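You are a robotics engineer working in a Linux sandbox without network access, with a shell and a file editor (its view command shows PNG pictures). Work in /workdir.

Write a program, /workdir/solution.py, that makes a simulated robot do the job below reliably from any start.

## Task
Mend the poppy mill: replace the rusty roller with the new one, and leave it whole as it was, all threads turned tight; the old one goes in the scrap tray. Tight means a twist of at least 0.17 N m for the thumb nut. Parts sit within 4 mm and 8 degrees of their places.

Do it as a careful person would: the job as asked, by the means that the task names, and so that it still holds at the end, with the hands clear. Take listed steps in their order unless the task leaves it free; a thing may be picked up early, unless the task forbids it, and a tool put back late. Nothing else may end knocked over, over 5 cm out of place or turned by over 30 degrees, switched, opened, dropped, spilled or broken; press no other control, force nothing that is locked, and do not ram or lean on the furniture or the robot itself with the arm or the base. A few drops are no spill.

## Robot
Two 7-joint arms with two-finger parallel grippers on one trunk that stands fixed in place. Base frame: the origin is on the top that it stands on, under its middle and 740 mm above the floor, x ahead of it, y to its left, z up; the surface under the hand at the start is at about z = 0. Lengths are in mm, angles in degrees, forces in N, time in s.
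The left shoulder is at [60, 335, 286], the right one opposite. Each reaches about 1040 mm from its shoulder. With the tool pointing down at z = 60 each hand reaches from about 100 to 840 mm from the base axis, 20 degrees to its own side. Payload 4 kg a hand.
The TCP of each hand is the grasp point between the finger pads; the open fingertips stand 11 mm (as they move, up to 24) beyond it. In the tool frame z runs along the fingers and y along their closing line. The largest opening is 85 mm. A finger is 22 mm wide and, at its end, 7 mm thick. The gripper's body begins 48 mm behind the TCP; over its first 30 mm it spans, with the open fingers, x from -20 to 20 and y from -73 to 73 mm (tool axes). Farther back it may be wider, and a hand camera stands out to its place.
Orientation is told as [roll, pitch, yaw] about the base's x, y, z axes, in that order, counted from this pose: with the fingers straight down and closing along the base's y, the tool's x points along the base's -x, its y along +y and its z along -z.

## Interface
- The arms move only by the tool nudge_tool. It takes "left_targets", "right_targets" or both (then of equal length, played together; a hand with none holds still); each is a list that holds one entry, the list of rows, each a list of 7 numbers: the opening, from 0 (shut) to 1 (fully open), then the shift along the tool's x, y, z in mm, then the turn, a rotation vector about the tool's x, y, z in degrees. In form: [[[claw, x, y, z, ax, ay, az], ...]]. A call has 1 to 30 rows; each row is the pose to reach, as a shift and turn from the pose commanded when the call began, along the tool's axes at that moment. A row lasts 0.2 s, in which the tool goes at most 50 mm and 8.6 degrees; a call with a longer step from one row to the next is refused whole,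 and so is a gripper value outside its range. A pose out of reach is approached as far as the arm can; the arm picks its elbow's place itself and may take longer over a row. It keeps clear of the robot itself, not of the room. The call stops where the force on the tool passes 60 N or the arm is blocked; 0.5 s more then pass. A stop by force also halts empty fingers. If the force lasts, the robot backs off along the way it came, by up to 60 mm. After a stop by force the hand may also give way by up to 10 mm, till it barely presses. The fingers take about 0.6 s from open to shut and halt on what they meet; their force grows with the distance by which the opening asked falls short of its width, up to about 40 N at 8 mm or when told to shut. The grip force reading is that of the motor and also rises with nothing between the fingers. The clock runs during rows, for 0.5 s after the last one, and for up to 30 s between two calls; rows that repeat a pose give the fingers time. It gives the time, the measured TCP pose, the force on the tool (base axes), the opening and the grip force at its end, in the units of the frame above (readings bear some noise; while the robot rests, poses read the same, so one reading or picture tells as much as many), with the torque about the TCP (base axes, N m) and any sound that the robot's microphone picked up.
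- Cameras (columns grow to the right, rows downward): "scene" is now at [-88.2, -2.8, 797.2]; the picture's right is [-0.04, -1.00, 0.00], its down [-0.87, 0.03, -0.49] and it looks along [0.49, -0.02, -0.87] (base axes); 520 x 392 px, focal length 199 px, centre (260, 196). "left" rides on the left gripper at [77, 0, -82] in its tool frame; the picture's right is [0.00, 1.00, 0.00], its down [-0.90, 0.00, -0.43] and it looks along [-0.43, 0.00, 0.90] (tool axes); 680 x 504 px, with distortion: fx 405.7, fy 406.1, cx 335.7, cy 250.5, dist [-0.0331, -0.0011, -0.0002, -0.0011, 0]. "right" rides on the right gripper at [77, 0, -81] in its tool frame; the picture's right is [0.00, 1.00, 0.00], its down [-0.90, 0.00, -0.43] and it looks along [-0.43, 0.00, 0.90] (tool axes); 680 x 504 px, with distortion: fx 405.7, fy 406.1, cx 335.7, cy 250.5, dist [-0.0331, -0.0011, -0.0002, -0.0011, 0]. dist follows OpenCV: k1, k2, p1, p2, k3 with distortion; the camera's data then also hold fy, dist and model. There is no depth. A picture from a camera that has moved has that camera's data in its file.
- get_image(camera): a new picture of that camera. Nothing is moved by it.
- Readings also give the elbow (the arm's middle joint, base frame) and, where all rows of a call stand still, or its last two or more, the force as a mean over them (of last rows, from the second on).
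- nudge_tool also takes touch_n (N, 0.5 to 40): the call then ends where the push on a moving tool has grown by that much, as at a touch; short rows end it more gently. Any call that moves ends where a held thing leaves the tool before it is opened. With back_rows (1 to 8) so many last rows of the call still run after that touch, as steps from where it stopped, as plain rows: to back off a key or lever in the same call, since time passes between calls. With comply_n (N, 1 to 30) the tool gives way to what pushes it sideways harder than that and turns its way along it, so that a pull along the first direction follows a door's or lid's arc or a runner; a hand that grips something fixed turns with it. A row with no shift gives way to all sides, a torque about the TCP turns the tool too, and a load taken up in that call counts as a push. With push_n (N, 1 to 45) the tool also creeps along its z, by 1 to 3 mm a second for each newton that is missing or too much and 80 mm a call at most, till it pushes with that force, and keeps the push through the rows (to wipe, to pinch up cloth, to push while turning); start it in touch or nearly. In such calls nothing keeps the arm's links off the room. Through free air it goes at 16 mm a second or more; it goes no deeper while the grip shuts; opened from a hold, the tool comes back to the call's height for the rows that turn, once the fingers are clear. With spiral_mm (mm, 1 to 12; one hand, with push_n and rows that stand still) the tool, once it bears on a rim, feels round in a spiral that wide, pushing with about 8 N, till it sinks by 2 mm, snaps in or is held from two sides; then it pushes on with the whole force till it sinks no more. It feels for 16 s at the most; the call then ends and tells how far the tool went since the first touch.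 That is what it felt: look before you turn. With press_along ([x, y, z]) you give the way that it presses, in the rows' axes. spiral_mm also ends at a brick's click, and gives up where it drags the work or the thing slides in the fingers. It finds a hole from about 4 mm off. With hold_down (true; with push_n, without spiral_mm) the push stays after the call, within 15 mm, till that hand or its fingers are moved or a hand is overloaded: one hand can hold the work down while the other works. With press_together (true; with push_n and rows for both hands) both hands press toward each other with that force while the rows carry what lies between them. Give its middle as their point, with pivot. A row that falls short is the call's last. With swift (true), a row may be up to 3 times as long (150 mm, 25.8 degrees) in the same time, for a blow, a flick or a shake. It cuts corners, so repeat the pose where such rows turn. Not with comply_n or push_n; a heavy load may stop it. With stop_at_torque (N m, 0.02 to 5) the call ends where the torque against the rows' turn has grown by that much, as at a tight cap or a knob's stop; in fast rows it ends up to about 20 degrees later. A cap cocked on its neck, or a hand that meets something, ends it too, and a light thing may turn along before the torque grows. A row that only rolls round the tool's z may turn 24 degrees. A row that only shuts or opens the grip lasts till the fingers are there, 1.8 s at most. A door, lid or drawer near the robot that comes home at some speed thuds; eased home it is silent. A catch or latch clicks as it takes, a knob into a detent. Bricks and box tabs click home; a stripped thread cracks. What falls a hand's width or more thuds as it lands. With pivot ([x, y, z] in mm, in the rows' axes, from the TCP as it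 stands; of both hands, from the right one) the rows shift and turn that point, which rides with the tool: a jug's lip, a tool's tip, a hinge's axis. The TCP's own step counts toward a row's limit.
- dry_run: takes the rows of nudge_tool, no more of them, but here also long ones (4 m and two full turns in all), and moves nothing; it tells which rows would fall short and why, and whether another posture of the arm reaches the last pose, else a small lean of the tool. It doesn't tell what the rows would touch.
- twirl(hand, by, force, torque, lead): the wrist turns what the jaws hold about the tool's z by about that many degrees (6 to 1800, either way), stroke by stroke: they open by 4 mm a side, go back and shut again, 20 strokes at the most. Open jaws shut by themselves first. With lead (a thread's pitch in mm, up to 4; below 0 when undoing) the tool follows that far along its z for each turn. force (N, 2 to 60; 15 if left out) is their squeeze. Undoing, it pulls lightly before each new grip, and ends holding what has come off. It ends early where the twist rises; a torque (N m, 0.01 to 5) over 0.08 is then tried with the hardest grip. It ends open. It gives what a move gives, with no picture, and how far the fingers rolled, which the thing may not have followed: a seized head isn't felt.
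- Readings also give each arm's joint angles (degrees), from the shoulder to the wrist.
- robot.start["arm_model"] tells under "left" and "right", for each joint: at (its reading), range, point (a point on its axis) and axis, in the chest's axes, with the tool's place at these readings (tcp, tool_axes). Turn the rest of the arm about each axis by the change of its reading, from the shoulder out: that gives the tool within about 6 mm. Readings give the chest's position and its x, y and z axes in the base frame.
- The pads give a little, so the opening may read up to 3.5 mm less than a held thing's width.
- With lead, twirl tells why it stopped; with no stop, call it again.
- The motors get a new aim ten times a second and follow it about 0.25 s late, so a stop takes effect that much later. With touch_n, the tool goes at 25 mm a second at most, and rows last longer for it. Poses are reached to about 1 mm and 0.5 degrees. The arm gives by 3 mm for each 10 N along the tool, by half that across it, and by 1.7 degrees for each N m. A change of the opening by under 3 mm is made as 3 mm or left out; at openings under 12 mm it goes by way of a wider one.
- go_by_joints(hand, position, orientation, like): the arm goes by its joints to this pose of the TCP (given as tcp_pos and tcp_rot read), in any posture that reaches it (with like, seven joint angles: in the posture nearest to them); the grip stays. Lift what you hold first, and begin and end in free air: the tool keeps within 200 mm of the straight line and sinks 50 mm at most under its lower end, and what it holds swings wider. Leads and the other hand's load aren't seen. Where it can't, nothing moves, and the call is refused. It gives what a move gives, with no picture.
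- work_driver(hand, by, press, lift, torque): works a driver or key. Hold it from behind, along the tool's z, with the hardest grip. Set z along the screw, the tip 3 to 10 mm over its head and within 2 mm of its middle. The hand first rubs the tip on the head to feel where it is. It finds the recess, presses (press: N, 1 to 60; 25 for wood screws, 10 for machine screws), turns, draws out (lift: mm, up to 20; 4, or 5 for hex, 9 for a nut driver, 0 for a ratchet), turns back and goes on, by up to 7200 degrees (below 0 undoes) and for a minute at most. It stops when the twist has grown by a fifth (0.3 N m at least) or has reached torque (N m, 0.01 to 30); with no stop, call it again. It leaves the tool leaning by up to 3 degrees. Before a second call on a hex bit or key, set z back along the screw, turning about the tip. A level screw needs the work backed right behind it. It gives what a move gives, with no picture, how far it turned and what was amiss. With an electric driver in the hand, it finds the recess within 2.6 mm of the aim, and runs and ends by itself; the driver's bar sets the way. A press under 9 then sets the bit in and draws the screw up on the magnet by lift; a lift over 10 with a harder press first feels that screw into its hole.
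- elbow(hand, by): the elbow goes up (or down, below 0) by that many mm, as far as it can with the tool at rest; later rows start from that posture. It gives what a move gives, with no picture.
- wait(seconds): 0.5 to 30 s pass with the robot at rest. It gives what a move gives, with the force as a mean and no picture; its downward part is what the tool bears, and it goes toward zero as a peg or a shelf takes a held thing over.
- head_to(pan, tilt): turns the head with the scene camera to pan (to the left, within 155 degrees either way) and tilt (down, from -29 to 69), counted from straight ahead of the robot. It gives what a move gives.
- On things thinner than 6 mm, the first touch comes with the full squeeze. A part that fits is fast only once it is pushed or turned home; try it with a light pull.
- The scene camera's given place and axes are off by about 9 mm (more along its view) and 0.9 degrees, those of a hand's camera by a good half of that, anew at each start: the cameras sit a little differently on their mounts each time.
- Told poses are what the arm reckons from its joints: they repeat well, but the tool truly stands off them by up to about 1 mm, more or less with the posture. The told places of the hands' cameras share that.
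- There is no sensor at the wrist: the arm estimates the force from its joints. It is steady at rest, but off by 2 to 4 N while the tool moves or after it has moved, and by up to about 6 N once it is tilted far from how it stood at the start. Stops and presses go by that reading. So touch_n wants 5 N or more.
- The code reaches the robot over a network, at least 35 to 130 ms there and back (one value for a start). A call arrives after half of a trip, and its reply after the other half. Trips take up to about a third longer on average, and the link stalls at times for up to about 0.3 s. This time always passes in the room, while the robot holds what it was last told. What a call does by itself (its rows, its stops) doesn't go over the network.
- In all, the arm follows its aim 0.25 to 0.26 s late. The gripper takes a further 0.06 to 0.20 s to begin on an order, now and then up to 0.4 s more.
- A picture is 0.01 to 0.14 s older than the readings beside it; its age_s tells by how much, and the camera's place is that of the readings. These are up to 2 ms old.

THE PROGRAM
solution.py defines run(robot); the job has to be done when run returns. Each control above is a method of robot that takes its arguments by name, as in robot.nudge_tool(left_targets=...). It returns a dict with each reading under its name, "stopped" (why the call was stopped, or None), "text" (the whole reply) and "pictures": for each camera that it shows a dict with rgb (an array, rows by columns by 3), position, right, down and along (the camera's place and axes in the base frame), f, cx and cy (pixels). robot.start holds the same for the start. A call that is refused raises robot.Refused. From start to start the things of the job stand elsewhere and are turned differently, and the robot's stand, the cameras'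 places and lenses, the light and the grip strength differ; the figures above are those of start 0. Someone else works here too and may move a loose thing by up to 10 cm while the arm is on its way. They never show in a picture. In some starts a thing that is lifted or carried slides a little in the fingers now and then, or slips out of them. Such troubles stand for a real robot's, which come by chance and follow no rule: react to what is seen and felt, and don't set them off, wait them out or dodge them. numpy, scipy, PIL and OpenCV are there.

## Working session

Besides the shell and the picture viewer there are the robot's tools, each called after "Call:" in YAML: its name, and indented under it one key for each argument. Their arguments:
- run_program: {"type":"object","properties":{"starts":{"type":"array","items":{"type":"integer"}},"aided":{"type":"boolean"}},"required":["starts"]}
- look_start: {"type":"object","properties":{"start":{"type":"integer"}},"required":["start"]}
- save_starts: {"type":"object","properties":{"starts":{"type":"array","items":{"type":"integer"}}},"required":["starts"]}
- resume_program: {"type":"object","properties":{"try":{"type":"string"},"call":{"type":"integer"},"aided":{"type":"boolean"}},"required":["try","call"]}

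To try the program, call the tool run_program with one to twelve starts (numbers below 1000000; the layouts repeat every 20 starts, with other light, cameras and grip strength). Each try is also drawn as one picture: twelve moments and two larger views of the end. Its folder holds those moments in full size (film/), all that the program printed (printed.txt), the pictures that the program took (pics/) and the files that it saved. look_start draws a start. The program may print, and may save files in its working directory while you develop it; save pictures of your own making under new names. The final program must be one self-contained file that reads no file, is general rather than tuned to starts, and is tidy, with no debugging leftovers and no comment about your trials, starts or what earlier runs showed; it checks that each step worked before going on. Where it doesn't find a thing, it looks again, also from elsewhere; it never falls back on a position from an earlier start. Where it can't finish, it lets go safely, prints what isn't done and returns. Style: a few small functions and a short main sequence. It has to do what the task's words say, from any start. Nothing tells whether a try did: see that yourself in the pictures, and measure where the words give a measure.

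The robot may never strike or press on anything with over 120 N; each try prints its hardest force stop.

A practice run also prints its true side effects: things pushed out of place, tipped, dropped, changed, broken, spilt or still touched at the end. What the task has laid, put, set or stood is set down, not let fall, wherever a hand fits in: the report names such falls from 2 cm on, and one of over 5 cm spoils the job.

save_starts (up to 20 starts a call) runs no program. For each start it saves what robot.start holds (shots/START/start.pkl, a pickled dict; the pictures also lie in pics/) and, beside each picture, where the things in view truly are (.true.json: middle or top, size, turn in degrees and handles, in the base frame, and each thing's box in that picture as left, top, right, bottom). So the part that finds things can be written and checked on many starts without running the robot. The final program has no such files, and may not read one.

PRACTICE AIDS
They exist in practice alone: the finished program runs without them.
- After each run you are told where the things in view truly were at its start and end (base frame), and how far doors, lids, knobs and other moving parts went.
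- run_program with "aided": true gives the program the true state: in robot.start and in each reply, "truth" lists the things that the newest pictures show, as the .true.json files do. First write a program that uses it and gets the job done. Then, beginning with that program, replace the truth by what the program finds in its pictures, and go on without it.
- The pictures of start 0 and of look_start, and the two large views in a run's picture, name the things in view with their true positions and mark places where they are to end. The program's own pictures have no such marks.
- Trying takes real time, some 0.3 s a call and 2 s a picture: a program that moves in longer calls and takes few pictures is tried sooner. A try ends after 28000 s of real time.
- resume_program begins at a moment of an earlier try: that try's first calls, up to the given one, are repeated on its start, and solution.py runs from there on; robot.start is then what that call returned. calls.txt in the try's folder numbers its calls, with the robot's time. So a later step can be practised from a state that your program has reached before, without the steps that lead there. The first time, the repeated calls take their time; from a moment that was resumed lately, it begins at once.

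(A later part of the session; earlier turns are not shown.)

View /workdir/pics/m.png

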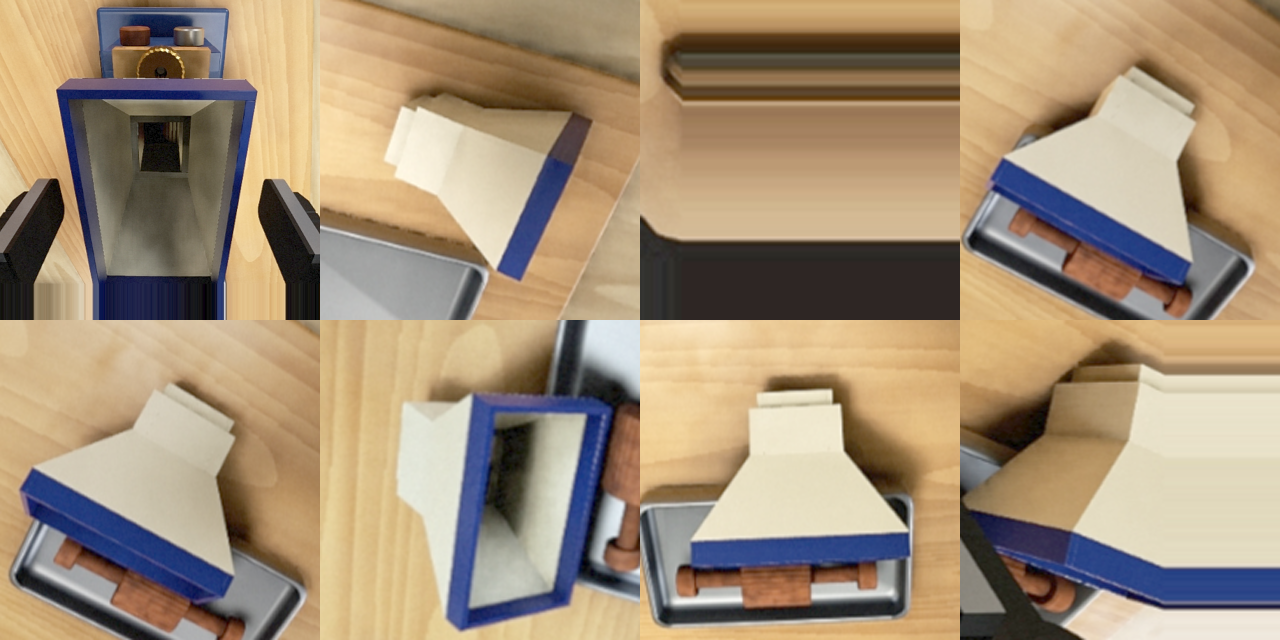

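```bash
cd /workdir; ls; cat build.sh; wc -l src/*.py; cat src/a_*.py src/b_*.py src/c_*.py
```

```text
build.sh
cal.txt
dev
ed.py
ev.py
lg.sh
lv.py
mk.sh
mont.py
mounts.pkl
pics
pk.py
runs
shots
solution.py
src
src_011
src_012
start0
sv.py
svlib.py
t_bias.py
t_brass.py
t_cal.py
t_col.py
t_dim.py
t_fall.py
t_fp.py
t_loc.py
t_nut.py
t_nut2.py
t_park.py
t_pull.py
t_scene.py
t_show.py
t_sup.py
t_touch.py
tab.py
tv.py
vis.py
#!/bin/bash
cd /workdir; cat src/[a-f]_*.py > solution.py
for f in "$@"; do cat dev/$f.py >> solution.py; done
python3 -c "import ast;ast.parse(open('solution.py').read())"; wc -l solution.py
   82 src/a_head.py
  101 src/b_shape.py
   29 src/c_models.py
  236 src/d_vision.py
  155 src/e_arm.py
  469 src/f_job.py
 1072 total
"""Mend the poppy mill: take it apart, swap the rusty roller for the new one, and build it up again.

Things are found by fitting solid models to the edges in the hand cameras' pictures.
A pose is a 4 x 4 matrix in the base frame (mm). A hand's z points back along its fingers and
its y along their closing line; a part's z points up and its x along its length.
"""
from collections import Counter
from contextlib import suppress
from dataclasses import dataclass, replace
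from functools import cache
from itertools import product

import cv2
import numpy as np
from numpy.linalg import inv, norm
from scipy.optimize import least_squares
from scipy.spatial import ConvexHull
from scipy.spatial.transform import Rotation


class Trouble(Exception):
    """A step did not work."""


class Impasse(Exception):
    """Trying again would not help."""


# ---------------------------------------------------------------- poses

def frame(x=0.0, y=0.0, z=0.0, yaw=0.0, pitch=0.0, roll=0.0):
    pose = np.eye(4)
    pose[:3, :3] = Rotation.from_euler("xyz", [roll, pitch, yaw], degrees=True).as_matrix()
    pose[:3, 3] = x, y, z
    return pose


def apply(pose, points):
    return np.asarray(points) @ pose[:3, :3].T + pose[:3, 3]


def yaw_of(pose):
    return np.degrees(np.arctan2(pose[1, 0] - pose[0, 1], pose[0, 0] + pose[1, 1]))


def tilt_of(pose):
    return np.degrees(np.arccos(np.clip(pose[2, 2], -1, 1)))


def wrap(angle, period=360):
    return (angle + period / 2) % period - period / 2


def raised(pose, by):
    return frame(z=by) @ pose


def at_height(pose, z):
    return raised(pose, z - pose[2, 3])


def levelled(pose, z):
    return frame(*pose[:2, 3], z, yaw_of(pose))


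def attitude(pose):
    return frame(*-pose[:3, 3]) @ pose


def moved(pose, change):
    """The pose after a change that is told about its own origin, but in the base's axes."""
    return frame(*pose[:3, 3]) @ change @ attitude(pose)


def gap(a, b):
    return norm(a[:3, 3] - b[:3, 3])


def turn_between(a, b):
    return Rotation.from_matrix(a[:3, :3].T @ b[:3, :3]).as_rotvec(degrees=True)


# ---------------------------------------------------------------- models

def box(length, width, low, high, x=0.0, y=0.0):
    return np.array([(x + i * length / 2, y + j * width / 2, z)
                     for z in (low, high) for i, j in ((1, 1), (-1, 1), (-1, -1), (1, -1))])


def oblong(length, width, z):
    return box(length, width, z, z)[:4]


def circle(radius, z, x=0.0):
    angles = np.linspace(0, 2 * np.pi, 28 if radius > 8 else 14, endpoint=False)
    return np.c_[x + radius * np.cos(angles), radius * np.sin(angles), np.full(len(angles), z)]


def drum(radius, low, high, x=0.0):
    return np.vstack([circle(radius, low, x), circle(radius, high, x)])


def lying_drum(radius, start, end):
    return drum(radius, start, end)[:, (0, 2, 1)]


def edge_samples(a, b, face, other_face):
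    """Rows of point, direction and the normals of the two faces that meet in the edge a-b."""
    count = int(np.clip(norm(b - a) / 2.5, 1, 40))
    return [(a + (b - a) * (k + 0.5) / count, (b - a) / norm(b - a), face, other_face) for k in range(count)]


@dataclass(eq=False)
class Shape:
    """Convex solids, with what it takes to see them and to hold them."""
    solids: list
    holes: tuple = ()       # outlines of the holes in its top
    colour: str = ""
    spots: tuple = ()       # points that show this colour
    needed: float = 0.45    # the share of its outline that has to be seen
    grip: float = 0         # the height of the TCP over its origin when it is held
    width: float = 0        # between the fingers
    opening: float = 0      # of the fingers when they come and go
    yaws: tuple = (0, 180)  # and leans: the ways in which the hand may stand over it
    leans: tuple = (0,)
    rests: tuple = ((0, 0, 90),)    # the ways in which it can lie: tilt, heading and turn to either side of that

    def __post_init__(self):
        self.planes, rows = [], []
        for hull in map(ConvexHull, self.solids):
            self.planes.append(np.unique(hull.equations.round(5), axis=0))
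            faces = hull.equations[:, :3]
            for i, neighbours in enumerate(hull.neighbors):
                for j in neighbours[(neighbours > i) & (faces[neighbours] @ faces[i] < 0.999)]:
                    ends = hull.points[np.intersect1d(hull.simplices[i], hull.simplices[j])]
                    rows += edge_samples(*ends, faces[i], faces[j])
        for hole in self.holes:
            for a, b in zip(hole, np.roll(hole, 1, axis=0)):
                rows += edge_samples(a, b, (0, 0, 1), (0, 0, -1))
        self.points, self.directions, self.face, self.other_face = np.array(rows, float).transpose(1, 0, 2)
        self.radius = norm(self.points[:, :2], axis=1).max()

    def depth(self, pose):
        """How far it reaches below its origin."""
        return max(0, -(self.points @ pose[2, :3]).min())

    def distance(self, pose, points):
        """Roughly how far each point lies outside the shape."""
        points = apply(inv(pose), points)
        return np.min([(points @ planes[:, :3].T + planes[:, 3]).max(axis=1) for planes in self.planes], axis=0)

    def hides(self, pose, points, eye, margin):
        points, eye = apply(inv(pose), points), apply(inv(pose), eye)
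        hidden = np.zeros(len(points), bool)
        for planes in self.planes:
            slope = (eye - points) @ planes[:, :3].T + 1e-9
            cut = -(points @ planes[:, :3].T + planes[:, 3] - margin) / slope
            hidden |= np.where(slope < 0, cut, 0).max(axis=1) < np.where(slope > 0, cut, 1).min(axis=1)
        return hidden

    def outline(self, pose, eye):
        """The edge points, with their directions, that show from the eye."""
        sight = apply(inv(pose), eye) - self.points
        one, other = (sight * self.face).sum(axis=1) > 0, (sight * self.other_face).sum(axis=1) > 0
        sharp = (self.face * self.other_face).sum(axis=1) < 0.85
        shown = np.flatnonzero(np.where(sharp, one | other, one ^ other))
        shown = shown[~self.hides(pose, apply(pose, self.points[shown]), eye, -0.2)]
        return self.points[shown], self.directions[shown]

    def carrying(self, parts):
        return replace(self, solids=self.solids + [apply(p.place, solid) for p in parts for solid in p.shape.solids],
                       holes=[*self.holes, *(apply(p.place, hole) for p in parts for hole in p.shape.holes)])


@cache
def gripper(opening):
    half = opening / 2
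    tip = 32 - np.sqrt(57.2 ** 2 - (half - 5) ** 2)
    pad = box(22, 7, tip, tip + 40, y=half + 3.5)
    link = np.vstack([box(22, 6, tip + 12, tip + 13, y=half + 7), box(34, 42, tip + 45, 60, y=half + 20)])
    return Shape([solid * (1, side, 1) for solid in (pad, link) for side in SIDES])


SIDES = (1, -1)
BOARD_TOP, TRAY_FLOOR, STUD_X = 14, 4, 41
LEAD, THREAD = 1.0, 6.0
ON_ROLLERS = frame(z=85)

BOARD = Shape([box(820, 330, 0, BOARD_TOP)] + [box(12, 26, BOARD_TOP, 34, x) for x in (-194, -276)], needed=0.5)
TRAY = Shape([box(159.5, 89.5, 20, 22)], (), "grey", np.vstack([oblong(130, 60, 15), oblong(50, 60, 15)]), 0.7)
STAND = Shape([box(140.5, 110.3, 0, 11)]
              + [box(12, width, 11, 81.5, side * STUD_X, y) for side in SIDES
                 for width, y in ((12.7, -29.6), (24.5, 0), (12.7, 29.6))]
              + [drum(3, 81, 103, side * STUD_X) for side in SIDES],
              (), "blue", np.vstack([oblong(128, 98, 12), oblong(128, 70, 12), oblong(60, 98, 12)]), 0.36)
BRIDGE = Shape([box(100, 56, 14, 24)], [oblong(40, 32, 24)] + [circle(3.6, 24, side * STUD_X) for side in SIDES],
               "warm", np.vstack([oblong(80, 40, 24), oblong(50, 20, 24)]), 0.6, grip=32, width=56, opening=72)
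NUT = Shape([drum(12.3, -5, 5.5), drum(6.5, -11.5, -5)], [circle(3, 5.5), circle(3, -11.5)], "brass", oblong(12, 12, 0), 0.5,
            grip=15, width=24.5, opening=38, yaws=range(0, 360, 30), leans=range(-30, 46, 15),
            rests=((0, 0, 0), (180, 0, 0), *product((90, 48), (0, 90, 180, 270), [45])))
HOPPER = Shape([box(104, 58, 76, 87), np.vstack([oblong(46, 38, 33), oblong(103, 57, 76)]), box(46, 38, 9, 33)],
               [oblong(98, 52, 87)], "blue", np.vstack([oblong(101, 20, 87), oblong(60, 55, 87)]), 0.55,
               grip=83, width=58, opening=85)
STEEL_ROLLER = Shape([lying_drum(16.9, -19.8, 19.8), lying_drum(4.9, -49, 49),
                      lying_drum(9.8, 49, 58.7), lying_drum(9.8, -58.7, -49)],
                     (), "grey", [(0, y, 0) for y in (-54, -35, -12, -4, 4, 12, 35, 54)], 0.4,
                     grip=33, width=40, opening=46, leans=(0, -15, 15))
RUSTY_ROLLER = replace(STEEL_ROLLER, colour="rust")
LEAFLET = Shape([np.vstack([box(200, 600, 0, 1, 275), box(1, 600, 0, 270, 365)])])
HAND_BODY = Shape([box(60, 100, 55, 110), box(60, 50, 66, 110, -78), box(80, 80, 110, 200), box(110, 110, 200, 300)])
```

```bash
cd /workdir; cat src/d_*.py
```

```text
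# ---------------------------------------------------------------- seeing

BINS = 8
FLAT, LEVEL, ASLANT = (5, 5, 0, 3, 0, 0), (5, 5, 5, 3, 0, 0), (5, 5, 5, 3, 5, 5)


class Shot:
    """A picture with its edges and colours.

    mount corrects the camera's told pose; screens are the shapes, with their poses, that may block the view.
    """

    def __init__(self, picture, mount, screens=()):
        self.picture, self.screens = picture, list(screens)
        self.told = np.eye(4)
        self.told[:3] = np.transpose([picture[key] for key in ("right", "down", "along", "position")])
        self.camera = self.told @ mount
        rgb = cv2.GaussianBlur(np.float32(picture["rgb"]) / 255, (0, 0), 0.9)
        self.size = np.array(rgb.shape[1::-1])
        self.find_edges(rgb)
        red, green, blue = cv2.GaussianBlur(rgb, (0, 0), 1.2).transpose(2, 0, 1) + 0.02
        warm, yellowness = blue < 0.75 * red, green ** 2 / (red * blue)
        masks = {"blue": blue > 1.45 * red, "grey": (blue > 0.66 * red) & (blue < 1.5 * red), "warm": warm,
                 "rust": green < 0.58 * red, "glare": green > 0.8,
                 "brass": warm & (yellowness > 1.25 * np.median(np.append(yellowness[warm], 1)))}
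        self.colour_distance = {name: distance_to(mask) for name, mask in masks.items()}

    @property
    def eye(self):
        return self.camera[:3, 3]

    def find_edges(self, rgb):
        lab = cv2.cvtColor(rgb ** 0.75, cv2.COLOR_RGB2Lab)
        self.gradient = [cv2.Sobel(lab, cv2.CV_32F, *axis) for axis in ((1, 0), (0, 1))]
        gx, gy = self.gradient
        angle = 0.5 * np.arctan2(2 * (gx * gy).sum(axis=2), (gx * gx - gy * gy).sum(axis=2))
        strength = np.sqrt((gx * gx + gy * gy).sum(axis=2))
        self.grain = np.median(strength) + 1
        scaled = np.minimum(100 * strength / self.grain, 20000)
        steps = np.int16(scaled * np.cos(angle)), np.int16(scaled * np.sin(angle))
        ways = [abs(wrap(angle * BINS / np.pi - way, BINS)) < 1 for way in range(BINS)]
        levels = [cv2.Canny(*steps, low, 1.5 * low, L2gradient=True) > 0 for low in (180, 450)]
        self.edge_distance = np.array([[distance_to(edges & way) for way in ways] for edges in levels])

    def project(self, points, camera=None):
        local = apply(inv(self.camera if camera is None else camera), points)
        depth = np.maximum(local[..., 2], 1)
        x, y = np.clip(local[..., 0] / depth, -2, 2), np.clip(local[..., 1] / depth, -2, 2)
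        lens, r2 = self.picture, np.minimum(x * x + y * y, 4)
        k1, k2, p1, p2, k3 = lens.get("dist", (0,) * 5)
        radial = 1 + r2 * (k1 + r2 * (k2 + r2 * k3)) + 2 * (p1 * y + p2 * x)
        return np.stack([lens["cx"] + lens["f"] * (x * radial + p2 * r2),
                         lens["cy"] + lens.get("fy", lens["f"]) * (y * radial + p1 * r2)], axis=-1)

    def inside(self, pixels):
        return ((pixels > 2) & (pixels < self.size - 3)).all(axis=-1)

    def shows(self, points):
        shown = self.inside(self.project(points))
        for shape, pose in self.screens:
            shown[shown] = ~shape.hides(pose, points[shown], self.eye, 1)
        return shown

    def cells(self, pixels):
        cells = np.clip(pixels + 0.5, 0, self.size - 1).astype(int)
        return cells[..., 1], cells[..., 0]

    def pixels_and_normals(self, points, directions):
        pixels = self.project(points)
        along = self.project(points + directions) - pixels
        return pixels, along[..., ::-1] * (1, -1) / (norm(along, axis=-1, keepdims=True) + 1e-9)

    def edge_score(self, points, directions, slack):
        """How near, from 0 to 1, each set of model points lies to edges that run their way."""
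        pixels, normals = self.pixels_and_normals(points, directions)
        way = np.rint(np.arctan2(normals[..., 1], normals[..., 0]) * BINS / np.pi).astype(int) % BINS
        rows, columns = self.cells(pixels)
        near = np.maximum(0, 1 - (np.float32(self.edge_distance[:, way, rows, columns]) / slack) ** 2).mean(axis=0)
        return np.where(self.inside(pixels), near, 0.25).mean(axis=-1)

    def colour_score(self, colour, points, slack):
        pixels = self.project(points)
        return ((self.colour_distance[colour][self.cells(pixels)] <= slack) & self.inside(pixels)).mean(axis=-1)

    def overlap(self, shape, pose):
        """How well, from 0 to 1, the silhouette of a shiny shape covers the patch of its colour."""
        if not self.shows(pose[None, :3, 3])[0]:
            return 0
        drawn = np.zeros(self.size[::-1], np.uint8)
        for solid in shape.solids:
            cv2.fillConvexPoly(drawn, cv2.convexHull(np.int32(self.project(apply(pose, solid)) + 0.5)), 1)
        outside, patch = distance_to(drawn > 0), self.colour_distance[shape.colour]
        covered = (outside == 0) & (np.minimum(patch, self.colour_distance["glare"]) < 1.5)
        return covered.sum() / (1 + ((outside == 0) | (outside < 15) & (patch == 0)).sum())

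    def nearest_edges(self, pixels, normals, reach):
        """For each pixel, the offset along its normal to the likeliest edge, and a weight for that edge."""
        offsets = np.arange(-2 * reach - 1, 2 * reach + 2) / 2
        line = np.float32(pixels[:, None] + offsets[:, None] * normals[:, None])
        gx, gy = (cv2.remap(g, line, None, cv2.INTER_LINEAR) / self.grain for g in self.gradient)
        nx, ny = normals.T[:, :, None, None]
        across, along = norm(gx * nx + gy * ny, axis=2), norm(gx * ny - gy * nx, axis=2)
        before, here, after = across[:, :-2], across[:, 1:-1], across[:, 2:]
        peak = (here >= before) & (here > after) & (here > 1.3 * along[:, 1:-1])
        weight = peak * np.clip((here - 1.2) / 2, 0, 1)
        offset = offsets[1:-1] + (after - before) / (4 * np.maximum(2 * here - before - after, 1e-6)) * peak
        best = np.arange(len(line)), (weight * here ** 0.3 * np.exp(-2 * (offset / reach) ** 2)).argmax(axis=1)
        return offset[best], weight[best]


def distance_to(mask):
    return np.float16(np.minimum(cv2.distanceTransform(np.uint8(~mask), cv2.DIST_L2, 3), 100))


class Match:
    """The edges of one shot that lie nearest to the outline of a shape."""

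    def __init__(self, shot, shape, pose, reach):
        self.shot, self.shape = shot, shape
        self.points, directions = shape.outline(pose, shot.eye)
        pixels, self.normals = shot.pixels_and_normals(apply(pose, self.points), directions @ pose[:3, :3].T)
        offsets, weights = shot.nearest_edges(pixels, self.normals, reach)
        self.edges = pixels + offsets[:, None] * self.normals
        seen = shot.shows(apply(pose, self.points))
        self.weights = weights * seen * (seen.sum() >= max(25, 0.15 * len(seen)))
        self.expected = max(seen.sum(), 0.4 * len(seen))

    def offsets(self, pose, camera=None):
        return ((self.shot.project(apply(pose, self.points), camera) - self.edges) * self.normals).sum(axis=1)

    def misfit(self, pose, camera=None):
        offsets = self.offsets(pose, camera)
        return self.weights * offsets / (1 + offsets ** 2) ** 0.3

    def found(self, pose):
        """How many points of the outline lie on an edge. They count less where the colour is wrong."""
        spots = apply(pose, np.reshape(self.shape.spots, (-1, 3)))
        spots = spots[self.shot.shows(spots)]
        colour = self.shot.colour_score(self.shape.colour, spots, 2) if len(spots) else 1
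        return self.weights[abs(self.offsets(pose)) < 1.5].sum() * min(1, 0.4 + 1.5 * colour)


class Fit:
    """A shape's pose drawn onto the edges of some shots, and the share of its outline that found one.

    freedom tells how far x, y, z, yaw, pitch and roll may be expected to differ from the guess.
    """

    def __init__(self, shots, shape, guess, freedom):
        def misfit(change):
            pose = moved(guess, frame(*change * freedom))
            return np.hstack([change, *(match.misfit(pose) for match in self.matches)])

        self.pose, change = guess, np.zeros(6)
        for reach in (5, 4, 3, 2):
            self.matches = [Match(shot, shape, self.pose, reach) for shot in shots]
            change = least_squares(misfit, change, xtol=1e-3).x
            self.pose = moved(guess, frame(*change * freedom))
        self.support = sum(m.found(self.pose) for m in self.matches) / sum(m.expected for m in self.matches)


def grid(reach, step):
    """Shifts that fill a box of these half sizes."""
    axes = [np.arange(-(r // step), r // step + 1) * step for r in reach]
    return np.stack(np.meshgrid(*axes), axis=-1).reshape(-1, len(reach))


def best_shifts(shots, shape, pose, shifts, step, keep):
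    """The few shifts of the pose that match the shots best, as pairs of score and pose."""
    middle, outlines = apply(pose, shape.points.mean(axis=0)), []
    for shot in shots:
        points, directions = shape.outline(pose, shot.eye)
        points, directions = apply(pose, points), directions @ pose[:3, :3].T
        seen = shot.shows(points) | (abs(shifts).max() >= 25)
        if seen.sum() >= 15:
            slack = 1.5 + step * shot.picture["f"] / norm(shot.eye - middle)
            outlines.append((shot, points[seen], directions[seen], slack))
    if outlines and shape.colour and len(shifts) > 1000:
        shot, *_, slack = outlines[0]
        shifts = shifts[shot.colour_score(shape.colour, apply(pose, shape.spots) + shifts[:, None], slack / 2) > 0.4]
        shifts = shifts[shot.shows(middle + shifts)]
    if not outlines or not len(shifts):
        return []
    for count, left in ((20, 400), (60, 60), (240, keep)):
        if len(shifts) > left or left == keep:
            scores = np.zeros(len(shifts))
            for shot, points, directions, slack in outlines:
                some = np.linspace(0, len(points) - 1, min(count, len(points))).astype(int)
                scores += shot.edge_score(points[some] + shifts[:, None], directions[some], slack) / len(outlines)
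            order = np.argsort(-scores)[:left]
            shifts, scores = shifts[order], scores[order]
    return [(score, frame(*shift) @ pose) for score, shift in zip(scores, shifts)]


def search(shots, shape, guess, reach, turn, freedom=FLAT):
    """The best fit within reach (x, y, z) of the guess and within a turn to either side."""
    def ranked(pose, shifts, step, turn, keep):
        angles = grid([turn], np.degrees(1.4 * step / shape.radius))[:, 0]
        found = [hit for angle in angles
                 for hit in best_shifts(shots, shape, moved(pose, frame(yaw=angle)), shifts, step, keep)]
        return [pose for _, pose in sorted(found, key=lambda hit: -hit[0])]

    step = float(np.clip(max(reach) / 6, 1.5, np.clip(shape.radius / 13, 2, 15)))
    seeds = []
    for pose in ranked(guess, grid(reach, step), step, turn, 20):
        if len(seeds) < (6 if max(reach) > 30 else 2) and all(gap(pose, seed) > 3 * step for seed in seeds):
            seeds.append(pose)
    fits = [Fit(shots, shape, guess, freedom)]
    for pose in seeds:
        fine = step
        while fine > 1.5:
            fine /= 2
            near = grid(np.minimum(reach, 3 * fine), fine)
            pose = (ranked(pose, near, fine, min(turn, np.degrees(3 * fine / shape.radius)), 1) or [pose])[0]
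        fits.append(Fit(shots, shape, pose, freedom))
    return first_best(fits, 0.03)


def first_best(fits, margin=0.0):
    return next(fit for fit in fits if all(other.support <= fit.support + margin for other in fits))


def solve_mount(fits):
    """The camera's error on its mount, and the pose on the board, that suit these fits of one thing."""
    def pose(values):
        return frame(*values[6:8], BOARD_TOP, values[8])

    def misfit(values):
        mount = frame(*values[:6])
        return np.hstack([values[:6] / (3, 3, 5, 0.4, 0.4, 0.4),
                          *(m.misfit(pose(values), m.shot.told @ mount) for fit in fits for m in fit.matches)])

    values = least_squares(misfit, np.r_[np.zeros(6), fits[0].pose[:2, 3], yaw_of(fits[0].pose)]).x
    return frame(*values[:6]), pose(values)
```

```bash
cd /workdir; cat src/e_*.py
```

```text
# ---------------------------------------------------------------- things and arms

WRIST, EYE = (0, 0, 310), (-77, 0, 82)


class Thing:
    """Something on the table. Its place is counted from what carries it: the mill, an arm or nothing."""

    def __init__(self, name, shape, place, carrier=None, lost=False):
        self.name, self.shape, self.place, self.carrier, self.lost = name, shape, place, carrier, lost
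        self.seat = place if carrier else None
        self.done = None    # the last step that was finished with it
        self.turns = 0      # by which it is short of being tight
        self.misses = []    # the poses from which a hand failed to take it

    @property
    def pose(self):
        return self.carrier.pose @ self.place if self.carrier else self.place

    def note(self, pose, carrier):
        self.place, self.carrier = inv(carrier.pose) @ pose if carrier else pose, carrier

    def points(self):
        return apply(self.pose, self.shape.points)


class Arm:
    def __init__(self, robot, name, things):
        self.robot, self.name, self.things = robot, name, things
        self.side = 1 if name == "left" else -1
        self.shoulder = np.array([60, 335 * self.side, 286])
        self.home = frame(320, 570 * self.side, 300, 180 + 40 * self.side)
        self.mount, self.asked = np.eye(4), 85
        self.read(robot.start)

    @property
    def load(self):
        return next((thing for thing in self.things if thing.carrier is self), None)

    def read(self, reply):
        self.pose = frame(*reply[self.name + "_tcp_pos"], *reply[self.name + "_tcp_rot"][::-1])
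        self.opening, self.joints = reply[self.name + "_opening"], reply[self.name + "_joint angles"]
        part = self.load
        if part and (not self.holds(part) or "left the tool" in reply["text"]):
            part.note(part.pose, None)
            part.lost = True
            raise Trouble("it slipped out of the fingers")
        return reply

    def holds(self, part):
        return 0.35 * part.shape.width < self.opening < part.shape.width + 4.5

    def play(self, rows, **options):
        """Run rows of shifts and turns; tell why they stopped early, if they did."""
        rows = [[self.asked / 85, *map(float, row)] for row in rows]
        stopped = self.read(self.robot.nudge_tool(**{self.name + "_targets": [rows]}, **options))["stopped"]
        if stopped and not options:
            raise Trouble(stopped)
        return stopped

    def open_to(self, opening):
        if opening != self.asked:
            self.asked = opening
            self.play([np.zeros(6)])

    def move(self, target, step=45, **options):
        way = np.r_[(inv(self.pose) @ target)[:3, 3], turn_between(self.pose, target)] * (-1, 1, -1, -1, 1, -1)
        count = min(29, 1 + int(max(norm(way[:3]) / step, norm(way[3:]) / 8)))
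        stopped = self.play([way * min(1, k / count) for k in range(1, count + 2)], **options)
        if not options and gap(self.pose, target) > 6:
            raise Trouble(f"the {self.name} arm fell short")
        return stopped

    def settle(self, target):
        for _ in range(3):
            if gap(self.pose, target) > 0.6 or norm(turn_between(self.pose, target)) > 0.5:
                self.move(target)

    def roll(self, opening, angle, depth=0.0):
        """Set the fingers, then roll clockwise about them while going that much deeper."""
        self.asked = opening
        self.play(np.linspace(np.zeros(6), (0, 0, depth, 0, 0, angle), 2 + int(abs(angle) / 23.5)))

    def roll_to(self, opening, twist):
        """Roll to this angle from the middle of the wrist's range."""
        last_joint = -self.side * self.joints[6]
        self.roll(opening, last_joint + wrap(self.posture(self.pose)[2] - last_joint) - twist)

    def distance(self, points):
        return norm(points[..., :2] - self.shoulder[:2], axis=-1)

    def bearing(self, point):
        return np.degrees(np.arctan2(point[1] - self.shoulder[1], point[0] - self.shoulder[0]))

    def posture(self, hand):
        """The wrist's distance and bearing from the shoulder, and its roll from the middle of its range."""
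        wrist = apply(hand, WRIST)
        return norm(wrist - self.shoulder), self.bearing(wrist), wrap(yaw_of(hand) - self.bearing(wrist) - 180)

    def strain(self, hand):
        distance, _, twist = self.posture(hand)
        from_trunk = norm(apply(hand, WRIST)[:2])
        return max(0, 285 - distance, distance - 630, 200 - from_trunk) / 15 + (twist / 90) ** 2

    def swing(self, target):
        """Go by the joints. Rolling swings the elbow out; that is undone first, as the hand would dip on its way."""
        if abs(self.joints[2]) > 50:
            self.roll_to(self.asked, 0)
        _, bearing, twist = self.posture(target)
        like = np.array([-self.side * bearing, 20, 0, 105, 0, 55, -self.side * twist])
        angles = Rotation.from_matrix(target[:3, :3]).as_euler("xyz", degrees=True)
        self.read(self.robot.go_by_joints(hand=self.name, position=target[:3, 3].tolist(),
                                          orientation=angles.tolist(), like=like.tolist()))
        if gap(self.pose, target) > 6:
            raise Trouble(f"the {self.name} arm was held up")

    def follow(self, *stations):
        for station in stations:
            if gap(self.pose, station) > 3 or norm(turn_between(self.pose, station)) > 2:
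                self.move(station)

    def clear_height(self):
        """The height at which the hand, with its load, passes over everything."""
        top = max(thing.points()[:, 2].max() for thing in self.things if thing is not self.load and not thing.lost)
        return top + max(25, self.load.shape.grip + self.load.shape.depth(self.load.pose) if self.load else 0)

    def travel(self, target):
        """Go up, across and down. Unless the way is short, it leads over the top of everything."""
        if norm((target - self.pose)[:2, 3]) > 25 or norm(turn_between(self.pose, target)) > 20:
            height = max(target[2, 3], self.clear_height() + 62)
            start = max(height, self.pose[2, 3])
            self.follow(at_height(self.pose, start), levelled(self.pose, start))
            self.swing(levelled(target, height))
            self.follow(at_height(target, height))
        self.follow(at_height(self.pose, max(self.pose[2, 3], target[2, 3])), target)

    def viewpoint(self, point, aside=0, beyond=30, height=280):
        way = frame(*self.shoulder[:2], height, self.bearing(point))
        return way @ frame(np.clip(self.distance(point) + beyond, 300, 600), aside, yaw=180)

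    def screens(self, sought):
        """The shapes, with their poses, that may block the view of the things sought."""
        return [(thing.shape, thing.pose) for thing in self.things
                if not (thing in sought or thing.lost or thing.shape in (BOARD, TRAY))]

    def blindness(self, hand, part, pose):
        """The share of a part in this pose that other things would hide from the hand's camera."""
        points, eye = apply(pose, part.shape.points[::8]), apply(hand, EYE)
        return np.any([shape.hides(at, points, eye, 0) for shape, at in self.screens([part])], axis=0).mean()

    def look(self, sought=()):
        picture = self.robot.get_image(camera=self.name)["pictures"][self.name]
        return Shot(picture, self.mount, self.screens(sought) + [(gripper(self.opening), self.pose)])
```

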